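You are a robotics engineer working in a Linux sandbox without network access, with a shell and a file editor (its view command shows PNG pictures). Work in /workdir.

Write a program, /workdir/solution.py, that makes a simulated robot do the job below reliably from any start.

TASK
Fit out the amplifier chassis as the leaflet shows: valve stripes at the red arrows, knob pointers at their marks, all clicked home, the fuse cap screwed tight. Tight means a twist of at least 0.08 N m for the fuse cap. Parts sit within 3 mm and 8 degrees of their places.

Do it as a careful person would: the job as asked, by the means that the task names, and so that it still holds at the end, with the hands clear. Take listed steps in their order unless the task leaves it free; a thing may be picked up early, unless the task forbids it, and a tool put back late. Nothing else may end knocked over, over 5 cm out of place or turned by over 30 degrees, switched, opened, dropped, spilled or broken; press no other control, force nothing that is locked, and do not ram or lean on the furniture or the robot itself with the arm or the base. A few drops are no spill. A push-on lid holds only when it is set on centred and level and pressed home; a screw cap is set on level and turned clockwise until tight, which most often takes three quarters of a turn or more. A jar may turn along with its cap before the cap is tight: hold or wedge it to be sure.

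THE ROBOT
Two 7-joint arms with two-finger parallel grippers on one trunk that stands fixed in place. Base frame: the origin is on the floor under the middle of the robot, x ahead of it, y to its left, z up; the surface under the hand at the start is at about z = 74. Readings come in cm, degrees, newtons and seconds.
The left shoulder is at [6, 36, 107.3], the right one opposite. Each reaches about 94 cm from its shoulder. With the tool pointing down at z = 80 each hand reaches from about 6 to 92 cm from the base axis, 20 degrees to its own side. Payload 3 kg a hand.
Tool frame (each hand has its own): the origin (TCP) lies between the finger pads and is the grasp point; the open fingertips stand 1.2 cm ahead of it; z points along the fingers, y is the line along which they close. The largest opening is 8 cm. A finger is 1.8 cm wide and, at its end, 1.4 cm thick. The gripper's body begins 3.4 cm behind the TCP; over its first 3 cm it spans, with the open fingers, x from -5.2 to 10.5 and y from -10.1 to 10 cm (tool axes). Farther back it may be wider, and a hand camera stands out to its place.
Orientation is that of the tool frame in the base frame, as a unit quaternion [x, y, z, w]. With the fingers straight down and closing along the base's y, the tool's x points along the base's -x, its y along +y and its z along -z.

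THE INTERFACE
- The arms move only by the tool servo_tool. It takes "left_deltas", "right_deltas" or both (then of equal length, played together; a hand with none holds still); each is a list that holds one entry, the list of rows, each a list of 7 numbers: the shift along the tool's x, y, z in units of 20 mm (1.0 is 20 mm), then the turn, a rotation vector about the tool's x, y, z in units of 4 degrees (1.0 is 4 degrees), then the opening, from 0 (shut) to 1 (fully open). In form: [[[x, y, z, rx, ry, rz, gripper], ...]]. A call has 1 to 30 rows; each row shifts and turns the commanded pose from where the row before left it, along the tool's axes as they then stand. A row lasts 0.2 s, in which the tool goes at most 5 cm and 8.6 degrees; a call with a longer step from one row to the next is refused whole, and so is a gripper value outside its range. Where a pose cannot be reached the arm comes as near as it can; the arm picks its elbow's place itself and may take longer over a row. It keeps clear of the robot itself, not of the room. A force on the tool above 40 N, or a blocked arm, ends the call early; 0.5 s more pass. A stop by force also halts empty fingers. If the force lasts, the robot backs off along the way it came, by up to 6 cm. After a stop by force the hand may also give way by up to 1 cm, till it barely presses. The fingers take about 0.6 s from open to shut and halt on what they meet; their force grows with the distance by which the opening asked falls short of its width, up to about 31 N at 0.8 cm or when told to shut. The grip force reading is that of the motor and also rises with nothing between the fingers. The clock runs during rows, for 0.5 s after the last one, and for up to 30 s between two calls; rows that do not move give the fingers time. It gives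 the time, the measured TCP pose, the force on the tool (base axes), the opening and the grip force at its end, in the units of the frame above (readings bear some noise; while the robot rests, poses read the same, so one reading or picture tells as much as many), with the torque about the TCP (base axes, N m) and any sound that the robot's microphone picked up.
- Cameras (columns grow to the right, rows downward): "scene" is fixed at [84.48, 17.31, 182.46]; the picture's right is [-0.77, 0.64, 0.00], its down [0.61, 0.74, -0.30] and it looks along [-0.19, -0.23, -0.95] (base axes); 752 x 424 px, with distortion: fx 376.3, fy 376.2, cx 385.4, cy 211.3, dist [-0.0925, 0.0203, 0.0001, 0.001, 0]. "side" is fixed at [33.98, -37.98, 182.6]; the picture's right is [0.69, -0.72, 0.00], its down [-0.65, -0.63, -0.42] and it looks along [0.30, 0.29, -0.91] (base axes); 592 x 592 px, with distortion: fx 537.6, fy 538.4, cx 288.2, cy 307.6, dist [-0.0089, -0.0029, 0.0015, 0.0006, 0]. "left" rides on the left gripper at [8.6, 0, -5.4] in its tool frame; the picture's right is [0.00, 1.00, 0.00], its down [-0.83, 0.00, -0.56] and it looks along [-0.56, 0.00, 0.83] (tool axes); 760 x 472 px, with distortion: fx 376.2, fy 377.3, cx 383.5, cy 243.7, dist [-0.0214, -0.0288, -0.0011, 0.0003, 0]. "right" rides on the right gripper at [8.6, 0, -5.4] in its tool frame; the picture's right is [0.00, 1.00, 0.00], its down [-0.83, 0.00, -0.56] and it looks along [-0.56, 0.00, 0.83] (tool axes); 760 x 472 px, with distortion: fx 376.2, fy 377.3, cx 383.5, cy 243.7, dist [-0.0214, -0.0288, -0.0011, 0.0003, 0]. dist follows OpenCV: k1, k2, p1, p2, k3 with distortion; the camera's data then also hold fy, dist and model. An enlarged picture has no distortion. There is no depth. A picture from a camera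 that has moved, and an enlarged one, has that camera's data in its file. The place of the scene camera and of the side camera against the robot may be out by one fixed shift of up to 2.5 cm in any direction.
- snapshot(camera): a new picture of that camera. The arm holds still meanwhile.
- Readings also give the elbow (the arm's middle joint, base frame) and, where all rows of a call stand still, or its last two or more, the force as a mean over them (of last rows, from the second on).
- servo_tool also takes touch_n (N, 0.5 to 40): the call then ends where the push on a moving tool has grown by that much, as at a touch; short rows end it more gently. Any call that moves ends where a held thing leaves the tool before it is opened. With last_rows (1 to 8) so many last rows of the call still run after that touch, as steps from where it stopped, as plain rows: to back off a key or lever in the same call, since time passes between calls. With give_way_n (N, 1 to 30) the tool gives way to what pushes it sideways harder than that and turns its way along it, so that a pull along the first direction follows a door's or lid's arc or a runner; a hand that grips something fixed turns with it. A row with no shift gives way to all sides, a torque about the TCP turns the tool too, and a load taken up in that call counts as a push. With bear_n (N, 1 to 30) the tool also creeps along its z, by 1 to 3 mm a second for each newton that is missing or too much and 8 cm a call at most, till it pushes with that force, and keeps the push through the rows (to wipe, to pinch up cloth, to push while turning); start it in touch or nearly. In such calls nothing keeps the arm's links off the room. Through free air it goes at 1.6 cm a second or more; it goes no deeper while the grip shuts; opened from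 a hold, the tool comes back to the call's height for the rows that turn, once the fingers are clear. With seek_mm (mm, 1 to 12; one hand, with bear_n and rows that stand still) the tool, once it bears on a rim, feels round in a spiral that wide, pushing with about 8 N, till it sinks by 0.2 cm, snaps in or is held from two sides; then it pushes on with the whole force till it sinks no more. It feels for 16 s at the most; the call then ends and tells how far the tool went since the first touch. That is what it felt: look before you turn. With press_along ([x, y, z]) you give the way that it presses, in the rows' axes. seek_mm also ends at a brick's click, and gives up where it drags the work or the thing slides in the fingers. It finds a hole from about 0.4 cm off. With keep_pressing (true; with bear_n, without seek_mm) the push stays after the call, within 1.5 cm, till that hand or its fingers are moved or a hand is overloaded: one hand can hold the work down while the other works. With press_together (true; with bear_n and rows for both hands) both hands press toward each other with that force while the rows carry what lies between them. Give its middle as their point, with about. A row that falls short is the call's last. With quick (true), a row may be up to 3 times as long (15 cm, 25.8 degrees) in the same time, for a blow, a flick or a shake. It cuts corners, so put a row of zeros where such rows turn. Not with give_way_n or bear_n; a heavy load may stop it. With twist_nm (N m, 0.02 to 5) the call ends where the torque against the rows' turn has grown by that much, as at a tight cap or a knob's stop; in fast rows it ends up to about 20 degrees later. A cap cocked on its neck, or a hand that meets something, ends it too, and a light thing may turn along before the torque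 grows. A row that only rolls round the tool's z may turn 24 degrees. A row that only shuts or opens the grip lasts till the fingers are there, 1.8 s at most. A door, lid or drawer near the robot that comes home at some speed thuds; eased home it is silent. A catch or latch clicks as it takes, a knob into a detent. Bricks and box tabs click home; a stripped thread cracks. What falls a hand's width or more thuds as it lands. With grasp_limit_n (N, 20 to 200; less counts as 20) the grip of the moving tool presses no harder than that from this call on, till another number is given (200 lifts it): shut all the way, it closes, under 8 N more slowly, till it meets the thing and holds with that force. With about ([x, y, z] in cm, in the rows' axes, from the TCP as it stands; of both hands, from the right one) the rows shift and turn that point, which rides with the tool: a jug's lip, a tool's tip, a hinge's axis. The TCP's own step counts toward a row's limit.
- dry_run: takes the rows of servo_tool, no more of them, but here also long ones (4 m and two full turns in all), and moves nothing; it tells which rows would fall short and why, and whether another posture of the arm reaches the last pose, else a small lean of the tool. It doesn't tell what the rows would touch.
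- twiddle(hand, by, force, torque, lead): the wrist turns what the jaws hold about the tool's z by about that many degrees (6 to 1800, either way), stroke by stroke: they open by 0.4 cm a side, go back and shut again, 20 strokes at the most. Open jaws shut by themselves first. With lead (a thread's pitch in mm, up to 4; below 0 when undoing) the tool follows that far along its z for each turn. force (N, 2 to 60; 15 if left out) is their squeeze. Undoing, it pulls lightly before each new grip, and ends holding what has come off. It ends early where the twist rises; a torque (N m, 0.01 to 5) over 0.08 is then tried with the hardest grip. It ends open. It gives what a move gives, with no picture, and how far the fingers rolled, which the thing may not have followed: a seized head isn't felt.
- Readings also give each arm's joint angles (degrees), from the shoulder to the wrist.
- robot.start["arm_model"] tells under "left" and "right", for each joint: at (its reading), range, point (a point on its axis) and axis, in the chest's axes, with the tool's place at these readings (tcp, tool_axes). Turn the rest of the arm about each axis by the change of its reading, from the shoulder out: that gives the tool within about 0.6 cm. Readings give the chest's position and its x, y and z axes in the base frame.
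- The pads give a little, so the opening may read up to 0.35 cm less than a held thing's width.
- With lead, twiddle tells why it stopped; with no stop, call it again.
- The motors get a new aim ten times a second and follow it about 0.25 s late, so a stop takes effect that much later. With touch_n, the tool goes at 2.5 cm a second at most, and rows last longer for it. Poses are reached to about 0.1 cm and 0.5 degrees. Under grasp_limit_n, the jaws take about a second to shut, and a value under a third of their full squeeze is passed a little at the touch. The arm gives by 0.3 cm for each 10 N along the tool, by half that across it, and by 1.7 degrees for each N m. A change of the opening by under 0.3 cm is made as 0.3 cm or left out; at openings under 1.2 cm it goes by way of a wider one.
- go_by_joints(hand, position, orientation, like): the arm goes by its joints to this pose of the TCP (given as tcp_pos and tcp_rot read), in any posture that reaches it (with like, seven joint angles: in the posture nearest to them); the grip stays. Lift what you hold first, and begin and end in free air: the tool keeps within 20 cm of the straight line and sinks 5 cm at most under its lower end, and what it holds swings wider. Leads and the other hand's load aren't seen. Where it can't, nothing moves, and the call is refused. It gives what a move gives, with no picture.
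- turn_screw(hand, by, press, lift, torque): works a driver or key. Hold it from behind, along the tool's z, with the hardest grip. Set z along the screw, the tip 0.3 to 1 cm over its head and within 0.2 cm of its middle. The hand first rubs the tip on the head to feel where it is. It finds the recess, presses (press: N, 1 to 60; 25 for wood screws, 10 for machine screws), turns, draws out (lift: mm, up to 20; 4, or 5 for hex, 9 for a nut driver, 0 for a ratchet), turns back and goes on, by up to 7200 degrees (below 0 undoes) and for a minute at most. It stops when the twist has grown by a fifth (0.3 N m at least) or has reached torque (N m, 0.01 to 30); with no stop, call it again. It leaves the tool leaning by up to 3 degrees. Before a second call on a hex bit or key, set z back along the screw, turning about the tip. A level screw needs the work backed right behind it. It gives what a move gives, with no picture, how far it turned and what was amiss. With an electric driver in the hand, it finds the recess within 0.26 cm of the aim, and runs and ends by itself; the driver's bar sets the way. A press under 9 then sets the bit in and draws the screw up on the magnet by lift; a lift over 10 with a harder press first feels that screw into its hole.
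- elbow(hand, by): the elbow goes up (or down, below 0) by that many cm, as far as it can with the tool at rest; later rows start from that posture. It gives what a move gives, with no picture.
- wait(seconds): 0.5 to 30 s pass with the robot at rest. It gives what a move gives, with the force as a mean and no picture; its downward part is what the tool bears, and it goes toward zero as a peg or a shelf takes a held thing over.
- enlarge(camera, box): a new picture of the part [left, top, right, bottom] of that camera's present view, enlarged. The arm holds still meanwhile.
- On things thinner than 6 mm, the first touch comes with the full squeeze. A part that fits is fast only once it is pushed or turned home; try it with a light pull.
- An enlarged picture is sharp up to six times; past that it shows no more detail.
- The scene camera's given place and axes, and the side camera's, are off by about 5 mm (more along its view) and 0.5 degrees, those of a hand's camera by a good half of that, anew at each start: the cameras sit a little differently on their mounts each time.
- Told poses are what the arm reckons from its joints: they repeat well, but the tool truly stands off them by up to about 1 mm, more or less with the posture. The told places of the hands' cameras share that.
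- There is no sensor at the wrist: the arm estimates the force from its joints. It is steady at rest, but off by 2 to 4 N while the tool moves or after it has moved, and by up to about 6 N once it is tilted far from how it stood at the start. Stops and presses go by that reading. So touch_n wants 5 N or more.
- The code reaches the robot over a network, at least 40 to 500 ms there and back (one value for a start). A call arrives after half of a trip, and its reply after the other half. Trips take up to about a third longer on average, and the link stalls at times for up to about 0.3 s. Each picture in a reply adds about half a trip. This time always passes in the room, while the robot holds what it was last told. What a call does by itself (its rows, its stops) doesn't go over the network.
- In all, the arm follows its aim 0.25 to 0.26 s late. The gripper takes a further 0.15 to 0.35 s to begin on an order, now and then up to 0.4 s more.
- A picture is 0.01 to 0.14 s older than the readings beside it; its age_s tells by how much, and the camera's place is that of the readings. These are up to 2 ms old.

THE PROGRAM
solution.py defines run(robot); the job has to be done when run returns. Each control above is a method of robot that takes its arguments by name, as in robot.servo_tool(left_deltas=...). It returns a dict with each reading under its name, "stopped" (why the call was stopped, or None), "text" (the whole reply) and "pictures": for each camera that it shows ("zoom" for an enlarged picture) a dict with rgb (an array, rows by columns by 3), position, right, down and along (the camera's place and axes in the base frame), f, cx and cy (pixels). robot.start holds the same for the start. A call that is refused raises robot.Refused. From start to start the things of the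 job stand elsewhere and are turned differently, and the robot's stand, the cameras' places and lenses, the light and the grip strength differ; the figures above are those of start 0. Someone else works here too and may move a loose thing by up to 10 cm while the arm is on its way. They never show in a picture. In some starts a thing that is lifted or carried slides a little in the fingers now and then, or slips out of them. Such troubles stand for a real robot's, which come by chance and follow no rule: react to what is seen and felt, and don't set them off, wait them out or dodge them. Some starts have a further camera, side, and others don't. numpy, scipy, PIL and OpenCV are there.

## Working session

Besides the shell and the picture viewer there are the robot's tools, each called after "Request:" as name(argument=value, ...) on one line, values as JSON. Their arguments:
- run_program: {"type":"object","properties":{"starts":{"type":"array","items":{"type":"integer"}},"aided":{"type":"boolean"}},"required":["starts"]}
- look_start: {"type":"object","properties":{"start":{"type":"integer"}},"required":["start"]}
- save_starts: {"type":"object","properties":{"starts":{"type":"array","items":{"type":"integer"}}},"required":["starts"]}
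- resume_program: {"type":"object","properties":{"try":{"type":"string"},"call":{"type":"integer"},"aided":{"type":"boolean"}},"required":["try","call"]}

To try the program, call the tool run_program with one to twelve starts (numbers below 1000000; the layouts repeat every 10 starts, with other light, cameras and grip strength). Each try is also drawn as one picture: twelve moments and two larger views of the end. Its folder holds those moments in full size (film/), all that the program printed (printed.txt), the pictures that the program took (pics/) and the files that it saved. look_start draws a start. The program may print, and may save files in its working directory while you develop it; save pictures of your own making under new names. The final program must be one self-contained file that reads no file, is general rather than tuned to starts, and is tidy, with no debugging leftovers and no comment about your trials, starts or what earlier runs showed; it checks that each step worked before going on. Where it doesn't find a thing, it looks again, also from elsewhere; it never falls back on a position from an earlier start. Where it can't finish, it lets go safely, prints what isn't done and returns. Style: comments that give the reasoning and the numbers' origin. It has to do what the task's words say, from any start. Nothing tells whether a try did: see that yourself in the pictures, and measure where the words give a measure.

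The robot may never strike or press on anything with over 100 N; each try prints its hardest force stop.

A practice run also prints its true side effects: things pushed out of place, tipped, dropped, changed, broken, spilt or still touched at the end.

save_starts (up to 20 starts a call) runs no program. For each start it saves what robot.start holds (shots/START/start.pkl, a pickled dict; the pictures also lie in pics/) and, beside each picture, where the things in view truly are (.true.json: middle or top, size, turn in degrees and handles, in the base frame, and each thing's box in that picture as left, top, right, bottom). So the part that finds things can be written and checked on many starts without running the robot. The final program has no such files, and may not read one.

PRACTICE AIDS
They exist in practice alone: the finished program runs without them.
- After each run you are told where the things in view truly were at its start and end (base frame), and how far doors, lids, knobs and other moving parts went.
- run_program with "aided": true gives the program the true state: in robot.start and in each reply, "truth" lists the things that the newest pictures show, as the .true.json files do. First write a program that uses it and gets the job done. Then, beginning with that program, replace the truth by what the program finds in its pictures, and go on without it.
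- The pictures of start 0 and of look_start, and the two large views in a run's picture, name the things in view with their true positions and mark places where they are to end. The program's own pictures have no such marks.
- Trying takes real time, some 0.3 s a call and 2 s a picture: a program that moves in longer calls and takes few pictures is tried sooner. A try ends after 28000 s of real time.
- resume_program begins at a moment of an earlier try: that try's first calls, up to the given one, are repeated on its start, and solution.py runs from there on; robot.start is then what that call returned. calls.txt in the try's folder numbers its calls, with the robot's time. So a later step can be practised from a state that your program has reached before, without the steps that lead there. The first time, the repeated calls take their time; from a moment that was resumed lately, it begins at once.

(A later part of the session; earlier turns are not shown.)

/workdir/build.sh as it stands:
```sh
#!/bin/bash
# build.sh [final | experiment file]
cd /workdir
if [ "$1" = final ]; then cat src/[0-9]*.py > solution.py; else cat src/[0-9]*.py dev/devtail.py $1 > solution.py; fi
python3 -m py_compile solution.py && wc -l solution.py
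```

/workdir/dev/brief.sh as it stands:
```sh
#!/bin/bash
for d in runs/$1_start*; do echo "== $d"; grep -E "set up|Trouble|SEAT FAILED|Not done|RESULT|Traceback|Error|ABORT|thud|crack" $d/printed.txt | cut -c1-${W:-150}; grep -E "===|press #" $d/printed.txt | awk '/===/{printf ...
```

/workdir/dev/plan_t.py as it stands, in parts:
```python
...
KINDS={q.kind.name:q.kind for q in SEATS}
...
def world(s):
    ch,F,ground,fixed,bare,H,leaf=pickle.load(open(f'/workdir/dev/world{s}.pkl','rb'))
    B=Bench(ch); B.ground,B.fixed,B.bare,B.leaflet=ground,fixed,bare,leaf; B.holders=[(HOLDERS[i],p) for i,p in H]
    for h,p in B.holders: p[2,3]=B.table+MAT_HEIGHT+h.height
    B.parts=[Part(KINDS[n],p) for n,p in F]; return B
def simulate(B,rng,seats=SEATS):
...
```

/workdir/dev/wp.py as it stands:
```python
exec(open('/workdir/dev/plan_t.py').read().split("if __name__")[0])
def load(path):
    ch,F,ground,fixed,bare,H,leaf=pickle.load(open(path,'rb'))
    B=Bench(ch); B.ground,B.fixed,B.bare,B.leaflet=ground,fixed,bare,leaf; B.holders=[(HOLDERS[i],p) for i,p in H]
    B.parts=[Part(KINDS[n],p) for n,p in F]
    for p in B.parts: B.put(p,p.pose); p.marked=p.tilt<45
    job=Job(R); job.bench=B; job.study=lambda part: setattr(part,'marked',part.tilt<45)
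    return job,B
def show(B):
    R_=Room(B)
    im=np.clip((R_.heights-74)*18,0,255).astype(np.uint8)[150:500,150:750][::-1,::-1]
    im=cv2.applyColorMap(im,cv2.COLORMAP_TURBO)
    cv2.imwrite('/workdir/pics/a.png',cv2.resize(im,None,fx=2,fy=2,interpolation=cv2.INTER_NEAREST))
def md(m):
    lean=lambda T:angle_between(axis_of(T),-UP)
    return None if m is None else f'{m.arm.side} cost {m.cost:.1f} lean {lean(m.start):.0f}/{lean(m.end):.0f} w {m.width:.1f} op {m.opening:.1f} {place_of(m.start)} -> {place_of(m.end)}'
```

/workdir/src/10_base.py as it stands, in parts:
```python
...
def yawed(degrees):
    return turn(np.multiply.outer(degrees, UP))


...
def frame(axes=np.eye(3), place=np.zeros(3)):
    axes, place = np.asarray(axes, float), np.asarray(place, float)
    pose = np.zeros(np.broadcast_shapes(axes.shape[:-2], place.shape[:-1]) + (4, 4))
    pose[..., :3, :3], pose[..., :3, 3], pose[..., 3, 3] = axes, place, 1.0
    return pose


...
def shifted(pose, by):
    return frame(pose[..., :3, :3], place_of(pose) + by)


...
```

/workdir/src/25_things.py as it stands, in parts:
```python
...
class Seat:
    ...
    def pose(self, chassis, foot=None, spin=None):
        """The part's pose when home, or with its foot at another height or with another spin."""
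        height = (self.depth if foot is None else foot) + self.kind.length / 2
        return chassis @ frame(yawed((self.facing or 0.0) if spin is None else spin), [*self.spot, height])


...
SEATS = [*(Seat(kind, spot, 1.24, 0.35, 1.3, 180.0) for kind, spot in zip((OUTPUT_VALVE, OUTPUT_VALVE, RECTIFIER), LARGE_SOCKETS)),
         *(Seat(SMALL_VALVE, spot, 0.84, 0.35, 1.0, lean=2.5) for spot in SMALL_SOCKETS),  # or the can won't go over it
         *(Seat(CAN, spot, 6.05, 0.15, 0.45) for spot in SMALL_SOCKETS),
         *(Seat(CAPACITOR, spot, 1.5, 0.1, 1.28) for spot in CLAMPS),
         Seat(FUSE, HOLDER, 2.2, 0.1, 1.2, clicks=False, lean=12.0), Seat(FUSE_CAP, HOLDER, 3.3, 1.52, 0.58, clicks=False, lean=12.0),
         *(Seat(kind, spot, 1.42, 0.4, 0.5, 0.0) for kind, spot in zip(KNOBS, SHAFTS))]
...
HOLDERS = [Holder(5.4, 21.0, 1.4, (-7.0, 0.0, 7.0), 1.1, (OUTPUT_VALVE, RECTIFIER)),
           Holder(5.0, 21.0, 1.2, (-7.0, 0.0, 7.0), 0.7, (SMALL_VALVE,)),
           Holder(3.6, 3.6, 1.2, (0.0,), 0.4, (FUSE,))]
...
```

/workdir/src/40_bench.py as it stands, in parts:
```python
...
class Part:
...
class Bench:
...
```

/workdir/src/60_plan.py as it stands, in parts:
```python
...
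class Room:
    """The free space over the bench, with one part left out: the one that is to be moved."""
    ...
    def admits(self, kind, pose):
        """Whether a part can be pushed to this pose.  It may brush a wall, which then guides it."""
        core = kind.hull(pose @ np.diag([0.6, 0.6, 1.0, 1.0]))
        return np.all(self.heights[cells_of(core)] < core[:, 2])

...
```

```bash
cd /workdir && export OMP_NUM_THREADS=1 && ./build.sh && cp -r src keep/src_033 && cat > dev/mc.py <<'EOF'
exec(open('/workdir/dev/wp.py').read())
import zlib
def state(path):
    ch,P,ground,fixed,bare,H,leaf,arms,fails=pickle.loads(zlib.decompress(open(path,'rb').read()))
    B=Bench(ch); B.ground,B.fixed,B.bare,B.leaflet=ground,fixed,bare,leaf; B.holders=[(HOLDERS[i],p) for i,p in H]
    B.parts=[Part(KINDS[n],p,None if s is None else SEATS[s],f,m) for n,p,s,f,m in P]; return B
if __name__=='__main__':
  rng=np.random.default_rng(int(sys.argv[1]))
  for run in sys.argv[2:]:
    B=state(sorted(glob.glob(f'/workdir/runs/{run}/s*_0.z'))[0]) if '_' in run else world(int(run))
    B.holders=[(h,shifted(p,rng.normal(size=3)*[0.1,0.1,0])) for h,p in B.holders]
    for p in B.parts:
        if 60<p.tilt<120:
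            for _ in range(20):
                q=frame(yawed(rng.normal()*5)@p.pose[:3,:3],p.place+rng.normal(size=3)*[0.3,0.3,0.04])
                if Room(B,p).admits(p.kind,q@np.diag([1.5,1.5,1,1])@frame(place=[0,0,0])) or _==19: break
            if _<19: p.pose=q
    t0=time.time(); out=simulate(B,rng,SEATS[:int(os.environ.get('N',18))])
    print(run,'FAIL' if any('FAIL' in o for o in out) else 'ok',round(time.time()-t0),' | '.join(o for o in out if 'FAIL' in o or 'SHOVE' in o or o.count('(')>3),flush=True)
EOF
(for seed in 1 2 3; do python3 dev/mc.py $seed 031_start13 032_start26 032_start20 031_start14 032_start29 031_start11 032_start22 032_start27 5 8; done > /tmp/mc.log 2>&1 &) ; sleep 1; echo started
```

```text
2221 solution.py
started
```

Request:
run_program(starts=[39,28,25,23,24], aided=true)

```text
start 39: the program ran to its end; ended at 2270 s after 829 calls; force stops 0; side effects: none; picture: runs/033_start39/film.png
truly, at the start (base frame, cm): amplifier chassis middle [71.5, -11.0, 80.1], turned -90.0 degrees; glass fuse middle [71.0, -50.0, 76.4], turned -90.0 degrees; small valve middle [71.0, 26.0, 78.1], turned -90.0 degrees; screening can middle [81.5, -34.0, 78.0], turned -90.0 degrees; small valve middle [71.0, 19.0, 78.1], turned -90.0 degrees; screening can middle [76.7, -38.3, 76.2], turned 93.0 degrees; small valve middle [75.3, 12.1, 75.8], turned 99.0 degrees; screening can middle [81.5, -48.0, 78.0], turned -90.0 degrees; output valve middle [80.0, 19.0, 79.7], turned -65.0 degrees; output valve middle [80.0, 12.0, 79.7], turned -110.0 degrees; rectifier valve middle [80.0, 26.0, 78.9], turned -55.0 degrees; filter capacitor middle [44.6, -33.3, 75.8], turned -23.0 degrees; filter capacitor middle [71.0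, -45.8, 76.5], turned 18.0 degrees; red pointer knob middle [61.2, -44.6, 75.7], turned -114.0 degrees; blue pointer knob middle [53.6, 12.2, 74.9], turned -83.0 degrees; green pointer knob middle [59.0, 27.1, 75.7], turned 36.0 degrees
truly, at the end (base frame, cm): amplifier chassis middle [71.4, -11.0, 80.1], turned -90.0 degrees; glass fuse middle [63.9, -24.5, 81.0], turned -91.0 degrees; small valve middle [69.6, 1.5, 82.5], turned -179.0 degrees; screening can middle [69.6, -4.5, 82.7], turned 170.0 degrees; small valve middle [69.6, -4.5, 82.5], turned -129.0 degrees; screening can middle [69.6, -10.5, 82.7], turned -123.0 degrees; small valve middle [69.6, -10.5, 82.5], turned -96.0 degrees; screening can middle [69.7, 1.5, 82.7], turned -88.0 degrees; output valve middle [77.0, 1.5, 84.3], turned -91.0 degrees; output valve middle [77.0, -5.0, 84.3], turned -91.0 degrees; rectifier valve middle [77.0, -11.5, 83.5], turned -91.0 degrees; filter capacitor middle [69.6, -16.8, 82.3], turned -37.0 degrees; filter capacitor middle [69.6, -23.4, 82.3], turned 46.0 degrees; red pointer knob middle [64.2, 2.0, 80.6], turned -90.0 degrees; blue pointer knob middle [64.2, -3.3, 80.6], turned -90.0 degrees; green pointer knob middle [64.1, -8.6, 80.6], turned -91.0 degrees
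 -0.06 -0.01] | truth output valve [77.0, 1.5, 84.3] tilt 0 yaw -91.0
  study #780-784 screening can views 2 score 0.97/0.82 [69.57  1.53 82.68] tilt 0.0/176 spin 0.2 marked False moved [ 0.01 -0.02 -0.  ] off seat [ 0.02 -0.06 -0.  ] | truth screening can [69.7, 1.5, 82.7] tilt 0 yaw -88.0
  study #784-788 blue knob views 2 score 0.98/0.65 [64.08 -3.27 80.58] tilt 0.0/158 spin 0.1 marked True moved [ 0.03 -0.03  0.  ] off seat [ 0.02 -0.05 -0.  ] | truth blue pointer knob [64.2, -3.3, 80.6] tilt 0 yaw -90.0
  study #788-792 screening can views 2 score 0.96/0.79 [69.56 -4.46 82.68] tilt 0.0/-166 spin -100.0 marked False moved [ 0.  0. -0.] off seat [ 0.   -0.05 -0.  ] | truth screening can [69.6, -4.5, 82.7] tilt 0 yaw 170.0
  study #792-796 output valve views 2 score 0.89 [76.94 -4.93 84.28] tilt 0.0/167 spin 178.9 marked True moved [ 0.04 -0.01 -0.  ] off seat [-0.02 -0.02 -0.  ] | truth output valve [77.0, -5.0, 84.3] tilt 1 yaw -91.0
  study #796-800 green knob views 2 score 0.97/0.64 [64.08 -8.56 80.58] tilt 0.0/172 spin -1.3 marked True moved [ 0.04 -0.11  0.  ] off seat [ 0.01 -0.04 -0.  ] | truth green pointer knob [64.1, -8.6, 80.6] tilt 0 yaw -91.0
  study #800-804 screening can views 2 score 0.95/0.78 [ 69.57 -10.47  82.68] tilt 0.0/-177 spin 99.9 marked False moved [ 0.03 -0.03  0.  ] off seat [ 0.   -0.06 -0.  ] | truth screening can [69.6, -10.5, 82.7] tilt 0 yaw -123.0
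  study #804-810 rectifier valve views 3 score 0.58 [ 76.91 -11.51  83.47] tilt 0.0/-159 spin 179.7 marked True moved [ 0.02 -0.04 -0.  ] off seat [-0.06 -0.1  -0.01] | truth rectifier valve [77.0, -11.5, 83.5] tilt 1 yaw -91.0
  study #810-814 yellow knob views 2 score 0.98/0.65 [ 64.07 -13.9   80.58] tilt 0.0/-153 spin 0.2 marked True moved [ 0.05 -0.14 -0.  ] off seat [-0.01 -0.08 -0.  ] 
  study #814-820 filter capacitor views 3 score 0.65/0.55 [ 69.53 -16.78  82.28] tilt 0.0/64 spin 50.0 marked False moved [ 0.04 -0.06 -0.  ] off seat [-0.05 -0.07  0.  ] | truth filter capacitor [69.6, -16.8, 82.3] tilt 0 yaw -37.0
  study #820-824 white knob views 2 score 0.89/0.69 [ 64.07 -19.19  80.58] tilt 0.0/179 spin -0.4 marked True moved [ 0.01 -0.07  0.  ] off seat [-0.01 -0.07 -0.  ] 
  study #824-828 filter capacitor views 2 score 0.91/0.64 [ 69.56 -23.36  82.28] tilt 0.0/-93 spin -139.5 marked False moved [ 0.06 -0.05  0.  ] off seat [-0.03 -0.04  0.  ] | truth filter capacitor [69.6, -23.4, 82.3] tilt 1 yaw 46.0
RESULT ++++++++++++++++++ troubles 0 t=2270 real=1535 calls=829

start 28: the program ran to its end; ended at 2047 s after 784 calls; force stops 1, the hardest at 40 N; side effects: none; picture: runs/033_start28/film.png
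truly, at the start (base frame, cm): amplifier chassis middle [71.5, -6.0, 80.1], turned -90.0 degrees; glass fuse middle [71.0, -45.0, 76.4], turned -90.0 degrees; small valve middle [71.0, 31.0, 78.1], turned -90.0 degrees; screening can middle [83.1, -29.0, 76.2], turned -179.0 degrees; small valve middle [71.0, 24.0, 78.1], turned -90.0 degrees; screening can middle [76.9, -31.5, 76.2], turned 39.0 degrees; small valve middle [71.2, 11.7, 75.8], turned -107.0 degrees; screening can middle [81.5, -43.0, 78.0], turned -90.0 degrees; output valve middle [80.0, 24.0, 79.7], turned -65.0 degrees; output valve middle [80.0, 17.0, 79.7], turned -110.0 degrees; rectifier valve middle [80.0, 31.0, 78.9], turned -55.0 degrees; filter capacitor middle [71.8, -25.6, 76.6], turned 3.0 degrees; filter capacitor middle [65.6, -30.3, 76.6], turned 12.0 degrees; red pointer knob middle [64.3, -40.1, 75.7], turned 166.0 degrees; blue pointer knob middle [60.3, 15.7, 75.7], turned 28.0 degrees; green pointer knob middle [51.1, 31.8, 74.9], turned -2.0 degrees
truly, at the end (base frame, cm): amplifier chassis middle [71.4, -6.0, 80.1], turned -90.0 degrees; glass fuse middle [63.9, -19.5, 81.0], turned -90.0 degrees; small valve middle [69.7, 6.5, 82.5], turned 171.0 degrees; screening can middle [69.7, -5.5, 82.7], turned 6.0 degrees; small valve middle [69.6, 0.5, 82.5], turned -129.0 degrees; screening can middle [69.7, 0.5, 82.7], turned 87.0 degrees; small valve middle [69.6, -5.5, 82.4], turned 131.0 degrees; screening can middle [69.7, 6.5, 82.7], turned -90.0 degrees; output valve middle [77.0, 6.5, 84.3], turned -90.0 degrees; output valve middle [77.0, 0.0, 84.3], turned -90.0 degrees; rectifier valve middle [77.0, -6.5, 83.5], turned -90.0 degrees; filter capacitor middle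 [69.6, -11.8, 82.3], turned -161.0 degrees; filter capacitor middle [69.6, -18.4, 82.3], turned -133.0 degrees; red pointer knob middle [64.2, 7.0, 80.6], turned -90.0 degrees; blue pointer knob middle [64.2, 1.7, 80.6], turned -90.0 degrees; green pointer knob middle [64.2, -3.6, 80.6], turned -90.0 degrees
2, -1.0] o=3.01 g=0.0 stops so far: 1, the hardest at 40 N
    #763 t=1992 r  p=[77.15, -8.43, 96.61] F=[1.9, -2.1, 0.2] o=3.01 g=0.1 stops so far: 1, the hardest at 40 N
  study #757-764 rectifier valve views 2 score 0.70 [76.99 -6.46 83.31] tilt 0.0/162 spin -179.1 marked True moved [-0.04 -0.03 -0.  ] off seat [-0.12  0.04 -0.  ] | truth rectifier valve [77.0, -6.5, 83.5] tilt 1 yaw -90.0
    #765 t=1996 r  p=[64.1, -10.89, 93.85] F=[1.0, -1.1, -0.4] o=3.01 g=0.2 stops so far: 1, the hardest at 40 N
    #767 t=2001 r  p=[66.11, -8.92, 93.78] F=[0.3, -2.1, 0.6] o=3.01 g=0.1 stops so far: 1, the hardest at 40 N
  study #764-768 yellow knob views 2 score 0.96/0.68 [64.15 -8.88 80.41] tilt 0.0/-51 spin -0.1 marked True moved [0.01 0.06 0.  ] off seat [-0.05  0.01  0.  ] 
    #769 t=2007 r  p=[69.63, -13.86, 95.48] F=[0.4, -1.5, -1.4] o=3.01 g=0.1 stops so far: 1, the hardest at 40 N
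    #771 t=2012 r  p=[67.61, -11.81, 95.57] F=[1.2, -1.1, -0.4] o=3.01 g=0.0 stops so far: 1, the hardest at 40 N
    #773 t=2019 r  p=[71.11, -12.75, 95.43] F=[-0.5, -1.4, -0.9] o=3.01 g=0.0 stops so far: 1, the hardest at 40 N
    #774 t=2021 r  p=[71.33, -12.81, 95.5] F=[0.2, -0.5, 0.0] o=3.01 g=0.0 stops so far: 1, the hardest at 40 N
  study #768-775 filter capacitor views 3 score 0.64/0.53 [ 69.59 -11.82  82.12] tilt 0.0/94 spin 129.7 marked False moved [0.   0.03 0.  ] off seat [-0.11 -0.03  0.01] | truth filter capacitor [69.6, -11.8, 82.3] tilt 1 yaw -161.0
    #776 t=2024 r  p=[65.87, -15.16, 93.9] F=[0.3, -1.5, -0.4] o=3.01 g=0.0 stops so far: 1, the hardest at 40 N
    #778 t=2029 r  p=[63.23, -15.87, 93.81] F=[2.4, -2.0, 0.3] o=3.01 g=0.1 stops so far: 1, the hardest at 40 N
  study #775-779 white knob views 2 score 0.91/0.62 [ 64.17 -14.18  80.41] tilt 0.0/-81 spin 0.2 marked True moved [ 0.05  0.   -0.  ] off seat [-0.03  0.01  0.  ] 
    #780 t=2034 r  p=[67.65, -17.91, 95.48] F=[-0.8, 0.2, 1.2] o=3.01 g=0.0 stops so far: 1, the hardest at 40 N
    #782 t=2040 r  p=[69.67, -21.87, 95.19] F=[-1.4, -1.1, 0.5] o=3.01 g=0.0 stops so far: 1, the hardest at 40 N
  study #779-783 filter capacitor views 2 score 0.82/0.64 [ 69.6  -18.36  82.11] tilt 0.0/20 spin 119.7 marked False moved [ 0.01 -0.02  0.  ] off seat [-0.1   0.04  0.  ] | truth filter capacitor [69.6, -18.4, 82.3] tilt 2 yaw -133.0
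    #784 t=2046 r  p=[37.88, -47.93, 107.22] F=[0.3, -2.5, -0.1] o=3.01 g=0.2 stops so far: 1, the hardest at 40 N
RESULT ++++++++++++++++++ troubles 1 t=2046 real=1463 calls=784

start 25: the program ran to its end; ended at 2276 s after 808 calls; force stops 0; side effects: none; picture: runs/033_start25/film.png
truly, at the start (base frame, cm): amplifier chassis middle [71.5, 9.0, 80.1], turned -90.0 degrees; glass fuse middle [71.0, -30.0, 76.4], turned -90.0 degrees; small valve middle [71.0, 46.0, 78.1], turned -90.0 degrees; screening can middle [81.5, -14.0, 78.0], turned -90.0 degrees; small valve middle [71.0, 39.0, 78.1], turned -90.0 degrees; screening can middle [81.5, -21.0, 78.0], turned -90.0 degrees; small valve middle [70.5, 27.1, 75.8], turned -158.0 degrees; screening can middle [81.5, -28.0, 78.0], turned -90.0 degrees; output valve middle [80.0, 39.0, 79.7], turned -65.0 degrees; output valve middle [85.0, 33.0, 76.3], turned -91.0 degrees; rectifier valve middle [80.0, 46.0, 78.9], turned -55.0 degrees; filter capacitor middle [69.5, -42.7, 75.8], turned 86.0 degrees; filter capacitor middle [70.3, -15.0, 76.5], turned 4.0 degrees; red pointer knob middle [63.0, -24.4, 75.7], turned -154.0 degrees; blue pointer knob middle [59.5, 31.9, 75.7], turned 30.0 degrees; green pointer knob middle [56.9, 51.4, 75.7], turned 76.0 degrees
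truly, at the end (base frame, cm): amplifier chassis middle [71.5, 9.0, 80.1], turned -90.0 degrees; glass fuse middle [63.8, -4.5, 81.0], turned 88.0 degrees; small valve middle [69.7, 21.5, 82.4], turned -90.0 degrees; screening can middle [69.7, 9.5, 82.7], turned -110.0 degrees; small valve middle [69.7, 15.5, 82.4], turned 40.0 degrees; screening can middle [69.7, 15.5, 82.7], turned -90.0 degrees; small valve middle [69.7, 9.5, 82.5], turned -142.0 degrees; screening can middle [69.7, 21.5, 82.7], turned 31.0 degrees; output valve middle [77.0, 21.5, 84.3], turned -90.0 degrees; output valve middle [77.0, 15.0, 84.3], turned -90.0 degrees; rectifier valve middle [77.0, 8.5, 83.5], turned -90.0 degrees; filter capacitor middle [69.6, -3.4, 82.3], turned -25.0 degrees; filter capacitor middle [69.6, 3.1, 82.3], turned -69.0 degrees; red pointer knob middle [64.2, 22.0, 80.6], turned -89.0 degrees; blue pointer knob middle [64.2, 16.7, 80.6], turned -90.0 degrees; green pointer knob middle [64.2, 11.4, 80.6], turned -90.0 degrees
02 -0.03 -0.  ] off seat [ 0.01 -0.01 -0.  ] | truth screening can [69.7, 21.5, 82.7] tilt 0 yaw 31.0
  study #758-762 output valve views 2 score 0.84 [77.06 21.52 84.24] tilt 0.0/172 spin -178.8 marked True moved [ 0.02 -0.01 -0.  ] off seat [-0.07 -0.02 -0.  ] | truth output valve [77.0, 21.5, 84.3] tilt 1 yaw -90.0
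  study #762-766 blue knob views 2 score 0.86/0.59 [64.22 16.7  80.54] tilt 0.0/171 spin -0.4 marked True moved [-0.05 -0.06 -0.  ] off seat [ 0.   -0.05 -0.  ] | truth blue pointer knob [64.2, 16.7, 80.6] tilt 0 yaw -90.0
  study #766-770 screening can views 2 score 0.86/0.74 [69.73 15.52 82.64] tilt 0.0/64 spin -0.3 marked False moved [-0.01 -0.06  0.  ] off seat [ 0.01 -0.02 -0.  ] | truth screening can [69.7, 15.5, 82.7] tilt 0 yaw -90.0
  study #770-774 output valve views 2 score 0.83 [77.05 15.   84.24] tilt 0.0/167 spin -179.3 marked True moved [ 0.   -0.07  0.  ] off seat [-0.07 -0.04 -0.  ] | truth output valve [77.0, 15.0, 84.3] tilt 1 yaw -90.0
  study #774-778 green knob views 2 score 0.91/0.65 [64.21 11.45 80.54] tilt 0.0/45 spin -0.3 marked True moved [ 0.   -0.01  0.  ] off seat [-0.   -0.01 -0.  ] | truth green pointer knob [64.2, 11.4, 80.6] tilt 0 yaw -90.0
  study #778-782 screening can views 2 score 0.90/0.77 [69.71  9.55 82.64] tilt 0.0/59 spin -19.9 marked False moved [0.02 0.02 0.  ] off seat [ 0.  0. -0.] | truth screening can [69.7, 9.5, 82.7] tilt 0 yaw -110.0
  study #782-788 rectifier valve views 3 score 0.57 [77.01  8.51 83.44] tilt 0.0/-176 spin 179.4 marked True moved [-0.04 -0.04  0.  ] off seat [-0.1  -0.03 -0.  ] | truth rectifier valve [77.0, 8.5, 83.5] tilt 1 yaw -90.0
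  study #788-792 yellow knob views 2 score 0.95/0.69 [64.18  6.13 80.54] tilt 0.0/135 spin -0.1 marked True moved [ 0.01  0.   -0.  ] off seat [-0.03 -0.02 -0.  ] 
  study #792-796 filter capacitor views 2 score 0.67/0.55 [69.69  3.1  82.24] tilt 0.0/168 spin -159.9 marked False moved [ 0.01 -0.06 -0.  ] off seat [-0.01 -0.15  0.  ] | truth filter capacitor [69.6, 3.1, 82.3] tilt 1 yaw -69.0
  study #796-800 white knob views 2 score 0.91/0.64 [64.2   0.84 80.54] tilt 0.0/135 spin -0.9 marked True moved [ 0.   -0.02  0.  ] off seat [ 0.   -0.01  0.  ] 
  study #800-806 filter capacitor views 3 score 0.66/0.51 [69.62 -3.42 82.24] tilt 0.0/-118 spin 159.6 marked False moved [ 0.03 -0.08  0.  ] off seat [-0.07 -0.07  0.  ] | truth filter capacitor [69.6, -3.4, 82.3] tilt 0 yaw -25.0
RESULT ++++++++++++++++++ troubles 2 t=2276 real=1606 calls=808

start 23: the program ran to its end; ended at 2266 s after 832 calls; force stops 0; side effects: none; picture: runs/033_start23/film.png
truly, at the start (base frame, cm): amplifier chassis middle [76.5, -1.0, 80.1], turned -90.0 degrees; glass fuse middle [76.0, -40.0, 76.4], turned -90.0 degrees; small valve middle [76.0, 36.0, 78.1], turned -90.0 degrees; screening can middle [80.9, -26.2, 76.2], turned -21.0 degrees; small valve middle [76.0, 29.0, 78.1], turned -90.0 degrees; screening can middle [86.5, -31.0, 78.0], turned -90.0 degrees; small valve middle [80.2, 24.5, 75.8], turned 89.0 degrees; screening can middle [86.5, -38.0, 78.0], turned -90.0 degrees; output valve middle [85.0, 29.0, 79.7], turned -65.0 degrees; output valve middle [89.8, 23.1, 76.3], turned -87.0 degrees; rectifier valve middle [85.0, 36.0, 78.9], turned -55.0 degrees; filter capacitor middle [73.3, -23.5, 76.5], turned 49.0 degrees; filter capacitor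 middle [67.4, -24.1, 76.5], turned -5.0 degrees; red pointer knob middle [68.9, -36.7, 75.7], turned 161.0 degrees; blue pointer knob middle [67.0, 22.0, 75.7], turned -115.0 degrees; green pointer knob middle [65.3, 39.3, 75.7], turned -107.0 degrees
truly, at the end (base frame, cm): amplifier chassis middle [76.5, -1.0, 80.1], turned -90.0 degrees; glass fuse middle [68.9, -14.6, 81.0], turned -89.0 degrees; small valve middle [74.6, 5.5, 82.5], turned 59.0 degrees; screening can middle [74.7, -0.5, 82.7], turned -35.0 degrees; small valve middle [74.7, 11.5, 82.4], turned 179.0 degrees; screening can middle [74.7, 5.5, 82.7], turned -60.0 degrees; small valve middle [74.7, -0.5, 82.5], turned -78.0 degrees; screening can middle [74.7, 11.5, 82.7], turned -91.0 degrees; output valve middle [82.0, 11.5, 84.3], turned -91.0 degrees; output valve middle [81.9, 5.0, 84.3], turned -91.0 degrees; rectifier valve middle [82.0, -1.5, 83.5], turned -90.0 degrees; filter capacitor middle [74.6, -13.5, 82.3], turned -75.0 degrees; filter capacitor middle [74.6, -6.8, 82.3], turned 168.0 degrees; red pointer knob middle [69.2, 12.0, 80.6], turned -91.0 degrees; blue pointer knob middle [69.2, 6.7, 80.6], turned -90.0 degrees; green pointer knob middle [69.2, 1.4, 80.6], turned -90.0 degrees
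eat [-0.06  0.02 -0.  ] | truth output valve [82.0, 11.5, 84.3] tilt 1 yaw -91.0
  study #782-786 screening can views 2 score 0.91/0.76 [74.67 11.53 82.67] tilt 0.0/157 spin -10.1 marked False moved [ 0.02  0.   -0.  ] off seat [ 0.01 -0.01 -0.  ] | truth screening can [74.7, 11.5, 82.7] tilt 0 yaw -91.0
  study #786-790 blue knob views 2 score 0.95/0.63 [69.17  6.72 80.57] tilt 0.0/-116 spin -0.2 marked True moved [ 0.02 -0.02  0.  ] off seat [ 0.01 -0.02  0.  ] | truth blue pointer knob [69.2, 6.7, 80.6] tilt 0 yaw -90.0
  study #790-795 screening can views 2 score 0.95/0.77 [74.64  5.52 82.67] tilt 0.0/-169 spin 30.0 marked False moved [ 0.01 -0.03  0.  ] off seat [-0.02 -0.01 -0.  ] | truth screening can [74.7, 5.5, 82.7] tilt 0 yaw -60.0
  study #795-799 output valve views 2 score 0.76 [81.96  5.03 84.27] tilt 0.0/157 spin -180.0 marked True moved [ 0.13 -0.03  0.06] off seat [-0.1  -0.01 -0.  ] | truth output valve [81.9, 5.0, 84.3] tilt 2 yaw -91.0
  study #799-803 green knob views 2 score 0.96/0.65 [69.14  1.42 80.57] tilt 0.0/-168 spin 0.1 marked True moved [ 0.   -0.03 -0.  ] off seat [-0.02 -0.01 -0.  ] | truth green pointer knob [69.2, 1.4, 80.6] tilt 0 yaw -90.0
  study #803-807 screening can views 2 score 0.92/0.79 [74.67 -0.46 82.67] tilt 0.0/121 spin -20.1 marked False moved [ 0.03 -0.01  0.  ] off seat [ 0.01  0.   -0.  ] | truth screening can [74.7, -0.5, 82.7] tilt 0 yaw -35.0
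  study #807-811 rectifier valve views 2 score 0.76 [81.99 -1.43 83.47] tilt 0.0/114 spin -179.7 marked True moved [ 0.06 -0.03 -0.  ] off seat [-0.07  0.04 -0.  ] | truth rectifier valve [82.0, -1.5, 83.5] tilt 1 yaw -90.0
  study #811-815 yellow knob views 2 score 0.97/0.66 [69.14 -3.86 80.57] tilt 0.0/129 spin -0.3 marked True moved [-0.01  0.04 -0.  ] off seat [-0.03  0.01 -0.  ] 
  study #815-819 filter capacitor views 2 score 0.76/0.54 [74.6  -6.83 82.28] tilt 0.0/-15 spin 90.1 marked False moved [ 0.03 -0.01 -0.  ] off seat [-0.07 -0.06  0.01] | truth filter capacitor [74.6, -6.8, 82.3] tilt 1 yaw 168.0
  study #819-823 white knob views 2 score 0.90/0.62 [69.13 -9.17 80.57] tilt 0.0/152 spin -0.3 marked True moved [-0.05 -0.02 -0.  ] off seat [-0.04  0.   -0.  ] 
  study #823-831 filter capacitor views 3 score 0.71/0.55 [ 74.55 -13.5   82.28] tilt 0.0/-153 spin -80.0 marked False moved [-0.02 -0.06 -0.12] off seat [-0.11 -0.13  0.01] | truth filter capacitor [74.6, -13.5, 82.3] tilt 1 yaw -75.0
RESULT ++++++++++++++++++ troubles 1 t=2266 real=1495 calls=832

start 24: the program ran to its end; ended at 1973 s after 763 calls; force stops 0; side effects: none; picture: runs/033_start24/film.png
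truly, at the start (base frame, cm): amplifier chassis middle [76.5, -11.0, 80.1], turned -90.0 degrees; glass fuse middle [76.0, -50.0, 76.4], turned -90.0 degrees; small valve middle [76.0, 26.0, 78.1], turned -90.0 degrees; screening can middle [87.6, -36.7, 76.2], turned -55.0 degrees; small valve middle [76.0, 19.0, 78.1], turned -90.0 degrees; screening can middle [82.8, -37.2, 76.2], turned -9.0 degrees; small valve middle [76.0, 12.0, 78.1], turned -90.0 degrees; screening can middle [86.5, -48.0, 78.0], turned -90.0 degrees; output valve middle [85.0, 19.0, 79.7], turned -65.0 degrees; output valve middle [85.0, 12.0, 79.7], turned -110.0 degrees; rectifier valve middle [85.0, 26.0, 78.9], turned -55.0 degrees; filter capacitor middle [73.7, -35.6, 76.6], turned 57.0 degrees; filter capacitor middle [76.5, -42.0, 77.7], turned -90.0 degrees; red pointer knob middle [61.1, -44.8, 75.7], turned 143.0 degrees; blue pointer knob middle [53.0, 13.7, 74.9], turned 166.0 degrees; green pointer knob middle [59.5, 26.3, 75.3], turned 151.0 degrees
truly, at the end (base frame, cm): amplifier chassis middle [76.5, -11.0, 80.1], turned -90.0 degrees; glass fuse middle [68.9, -24.6, 81.0], turned -90.0 degrees; small valve middle [74.7, -4.5, 82.5], turned 171.0 degrees; screening can middle [74.7, -10.5, 82.7], turned 141.0 degrees; small valve middle [74.6, 1.5, 82.5], turned -180.0 degrees; screening can middle [74.7, -4.5, 82.7], turned 176.0 degrees; small valve middle [74.7, -10.5, 82.5], turned 21.0 degrees; screening can middle [74.7, 1.5, 82.7], turned -108.0 degrees; output valve middle [82.0, 1.6, 84.3], turned -91.0 degrees; output valve middle [82.0, -4.9, 84.3], turned -91.0 degrees; rectifier valve middle [82.0, -11.5, 83.5], turned -91.0 degrees; filter capacitor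 middle [74.7, -23.3, 82.3], turned 67.0 degrees; filter capacitor middle [74.7, -16.9, 82.3], turned -90.0 degrees; red pointer knob middle [69.2, 2.0, 80.6], turned -90.0 degrees; blue pointer knob middle [69.2, -3.3, 80.6], turned -90.0 degrees; green pointer knob middle [69.2, -8.6, 80.6], turned -90.0 degrees
 -0.01 -0.  ] | truth output valve [82.0, 1.6, 84.3] tilt 1 yaw -91.0
  study #718-722 screening can views 2 score 0.95/0.84 [74.68  1.43 82.63] tilt 0.0/170 spin -19.8 marked False moved [ 0.01 -0.02 -0.  ] off seat [ 0.   -0.04 -0.  ] | truth screening can [74.7, 1.5, 82.7] tilt 0 yaw -108.0
  study #722-726 blue knob views 2 score 0.99/0.66 [69.15 -3.39 80.53] tilt 0.0/-155 spin 0.4 marked True moved [-0.04 -0.02  0.  ] off seat [-0.04 -0.05 -0.  ] | truth blue pointer knob [69.2, -3.3, 80.6] tilt 0 yaw -90.0
  study #726-730 screening can views 2 score 0.97/0.82 [74.69 -4.59 82.63] tilt 0.0/-137 spin -139.9 marked False moved [0.02 0.   0.  ] off seat [-0.01 -0.06 -0.  ] | truth screening can [74.7, -4.5, 82.7] tilt 0 yaw 176.0
  study #730-734 output valve views 2 score 0.83 [82.   -4.99 84.23] tilt 0.0/133 spin 179.6 marked True moved [-0.03 -0.06  0.  ] off seat [-0.1   0.02 -0.  ] | truth output valve [82.0, -4.9, 84.3] tilt 2 yaw -91.0
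  study #734-738 green knob views 2 score 0.98/0.67 [69.19 -8.68 80.53] tilt 0.0/-85 spin 0.4 marked True moved [ 0.01 -0.08  0.  ] off seat [-0.01 -0.04 -0.  ] | truth green pointer knob [69.2, -8.6, 80.6] tilt 0 yaw -90.0
  study #738-742 screening can views 2 score 0.97/0.78 [ 74.69 -10.56  82.63] tilt 0.0/-12 spin 130.3 marked False moved [ 0.02 -0.01 -0.  ] off seat [-0.02 -0.03 -0.  ] | truth screening can [74.7, -10.5, 82.7] tilt 0 yaw 141.0
  study #742-746 rectifier valve views 2 score 0.80 [ 82.   -11.56  83.43] tilt 0.0/179 spin 178.2 marked True moved [-0.06 -0.05 -0.  ] off seat [-0.11 -0.05 -0.  ] | truth rectifier valve [82.0, -11.5, 83.5] tilt 1 yaw -91.0
  study #746-750 yellow knob views 2 score 0.99/0.67 [ 69.17 -13.97  80.53] tilt 0.0/179 spin 0.8 marked True moved [-0.06  0.    0.  ] off seat [-0.04 -0.03 -0.  ] 
  study #750-754 filter capacitor views 2 score 0.81/0.62 [ 74.67 -16.91  82.24] tilt 0.0/81 spin 0.1 marked False moved [-0.01 -0.02  0.  ] off seat [-0.05 -0.09  0.01] | truth filter capacitor [74.7, -16.9, 82.3] tilt 0 yaw -90.0
  study #754-758 white knob views 2 score 0.95/0.66 [ 69.17 -19.29  80.53] tilt 0.0/-158 spin 0.9 marked True moved [-0.06 -0.03  0.  ] off seat [-0.07 -0.05 -0.  ] 
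  study #758-762 filter capacitor views 2 score 0.91/0.70 [ 74.69 -23.44  82.23] tilt 0.0/-9 spin -69.7 marked False moved [-0.03  0.01 -0.  ] off seat [-0.05 -0.02  0.  ] | truth filter capacitor [74.7, -23.3, 82.3] tilt 0 yaw 67.0
RESULT ++++++++++++++++++ troubles 1 t=1973 real=1339 calls=763
```

```bash
cd /workdir && dev/brief.sh 033; cut -c1-400 /tmp/mc.log
```

```text
== runs/033_start23
  set up #30 [76.48 -1.   79.27] tilt 0.0/-122 spin 0.0 [array([-0.04,  0.07, -0.54]), array([-0.18,  0.19,  0.66])] [array([ 0.05, -0.14, -0.01]), ar
Trouble: the fuse cap has moved.
RESULT ++++++++++++++++++ troubles 1 t=2266 real=1495 calls=832
 [0] +-0.14 [1] +-0.08 [2] +-0.06 [3] +-0.13 [4] +-0.13 [5] +-0.14 [6] +-0.18 [7] +-0.37 [8] 0.76 +-0.09 [9] +0.02 [10] +0.02 [11] +0.50 [12] +0.18 [13] +-0.05 [14] 0.97 +-0.31 [15] +-0.17 [16] +-0.25 [17] +0.02
17
== runs/033_start24
  set up #25 [ 76.5  -11.06  79.23] tilt 0.0/-138 spin 0.1 [array([-0.12, -0.18, -0.19]), array([ 0.17, -0.14, -0.04])] [array([ 0.15, -0.22, -0.08]),
Trouble: the screening can slipped out of the fingers.
RESULT ++++++++++++++++++ troubles 1 t=1973 real=1339 calls=763
 [0] +-0.11 [1] +-0.13 [2] +-0.05 [3] +-0.09 [4] +-0.10 [5] +-0.10 [6] +-0.03 [7] +-0.06 [8] 0.82 0.78 0.78 +-0.09 [9] +0.04 [10] +0.01 [11] +0.52 [12] +0.32 [13] +-0.12 [14] +-0.09 [15] 0.91 +-0.02 [16] +-0.11 [17] +-0.01
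19
== runs/033_start25
  set up #29 [71.53  8.99 79.24] tilt 0.0/-125 spin -0.1 [array([ 0.16, -0.23, -0.03]), array([-0.01,  0.2 ,  0.19])] [array([-0.01,  0.17, -0.18]), a
Trouble: the output valve slipped out of the fingers.
Trouble: the filter capacitor isn't where it was.
RESULT ++++++++++++++++++ troubles 2 t=2276 real=1606 calls=808
 [0] +-0.10 [1] +-0.07 [2] +-0.11 [3] +-0.11 [4] +-0.11 [5] +-0.12 [6] +-0.07 [7] 0.81 +-0.07 [8] 0.85 0.82 0.80 +-0.03 [9] +0.03 [10] +-0.00 [11] +0.02 [12] +0.26 [13] +-0.07 [14] +-0.10 [15] 0.94 1.06 +-0.04 [16] +-0.04 [17] +0.01
17
== runs/033_start28
  set up #26 [71.49 -6.   79.11] tilt 0.0/-47 spin 0.0 [array([-0.05, -0.32, -0.5 ]), array([-0.12,  0.03, -0.46])] [array([-0.09, -0.31,  0.25]), arr
Trouble: the filter capacitor slipped out of the fingers.
RESULT ++++++++++++++++++ troubles 1 t=2046 real=1463 calls=784
 [0] +-0.16 [1] +-0.07 [2] +-0.17 [3] +-0.16 [4] +-0.13 [5] +-0.11 [6] 0.75 0.74 0.74 0.73 0.76 +-0.13 [7] +-0.05 [8] +-0.12 [9] +0.03 [10] +0.23 [11] +0.11 [12] 1.02 +0.51 [13] +-0.08 [14] +-0.10 [15] +-0.01 [16] +-0.18 [17] +-0.26
18
== runs/033_start39
  set up #25 [ 71.4  -10.96  79.28] tilt 0.0/-126 spin 0.1 [array([0.02, 0.01, 0.06]), array([ 0.04, -0.13, -0.57])] [array([ 0.05,  0.06, -0.03]), ar
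RESULT ++++++++++++++++++ troubles 0 t=2270 real=1535 calls=829
 [0] +-0.13 [1] +-0.10 [2] +0.02 [3] +-0.11 [4] +-0.09 [5] +-0.08 [6] +-0.03 [7] +-0.06 [8] 0.77 +-0.06 [9] +0.01 [10] +0.04 [11] +0.00 [12] +0.29 [13] +-0.12 [14] +-0.12 [15] 1.05 0.96 1.07 -0.10 1.01 1.03 -0.08 0.99 +-0.11 +-0.01 [16] +-0.03 [17] +-0.03
18
031_start13 ok 80 output v: SHOVE[89.3 29.8 77.5][89.3 25.1 77.5] l22/22s(26)_ l24/15s(47)_ l45/45(17) l8/8(6)
032_start26 ok 85 
032_start20 ok 130 small va: SHOVE[69.9 19.3 76.6][69.9 26.  76.6] l15/15s(15)_ l0/10E(42)_ l45/45(19) r0/0(2)
031_start14 ok 77 
032_start29 ok 69 small va: SHOVE[75.3  7.8 76.6][75.3 14.5 76.6] l11/11s(20)_ l1/0E(46)_ l45/45(19) r8/8(2)
031_start11 ok 82 
032_start22 ok 100 
032_start27 ok 73 
5 ok 85 small va: SHOVE[76.1 26.9 76.5][69.4 26.9 76.5] l25/25s(12)_ l10/10E(43)_ l45/45(20) l8/8(3)
8 ok 73 
031_start13 ok 88 output v: SHOVE[89.5 29.5 77.4][89.4 24.8 77.4] l15/15s(25)_ l24/15s(47)_ l45/45(17) l8/8(5)
032_start26 ok 90 output v: <small va[-0.5 23.1]> l7/8(10) l1/0(38)_ l45/45(15) r8/8(3)
032_start20 ok 81 small va: SHOVE[69.7 19.1 76.6][69.7 25.8 76.6] l15/15s(15)_ l0/0Es(40)_ l30/60(17) l0/0(3)
031_start14 ok 63 
032_start29 ok 65 small va: SHOVE[75.3  7.9 76.7][75.3 14.6 76.7] l11/11s(18)_ l1/10E(42)_ l45/45(19) r8/8(2)
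031_start11 ok 76 
032_start22 ok 92 
032_start27 ok 60 
5 ok 63 
8 ok 79 screenin: <filter c[  0.2 -19.4]> r30/60(23) r17/3(44)_ r45/45(18) r0/0(3)
```

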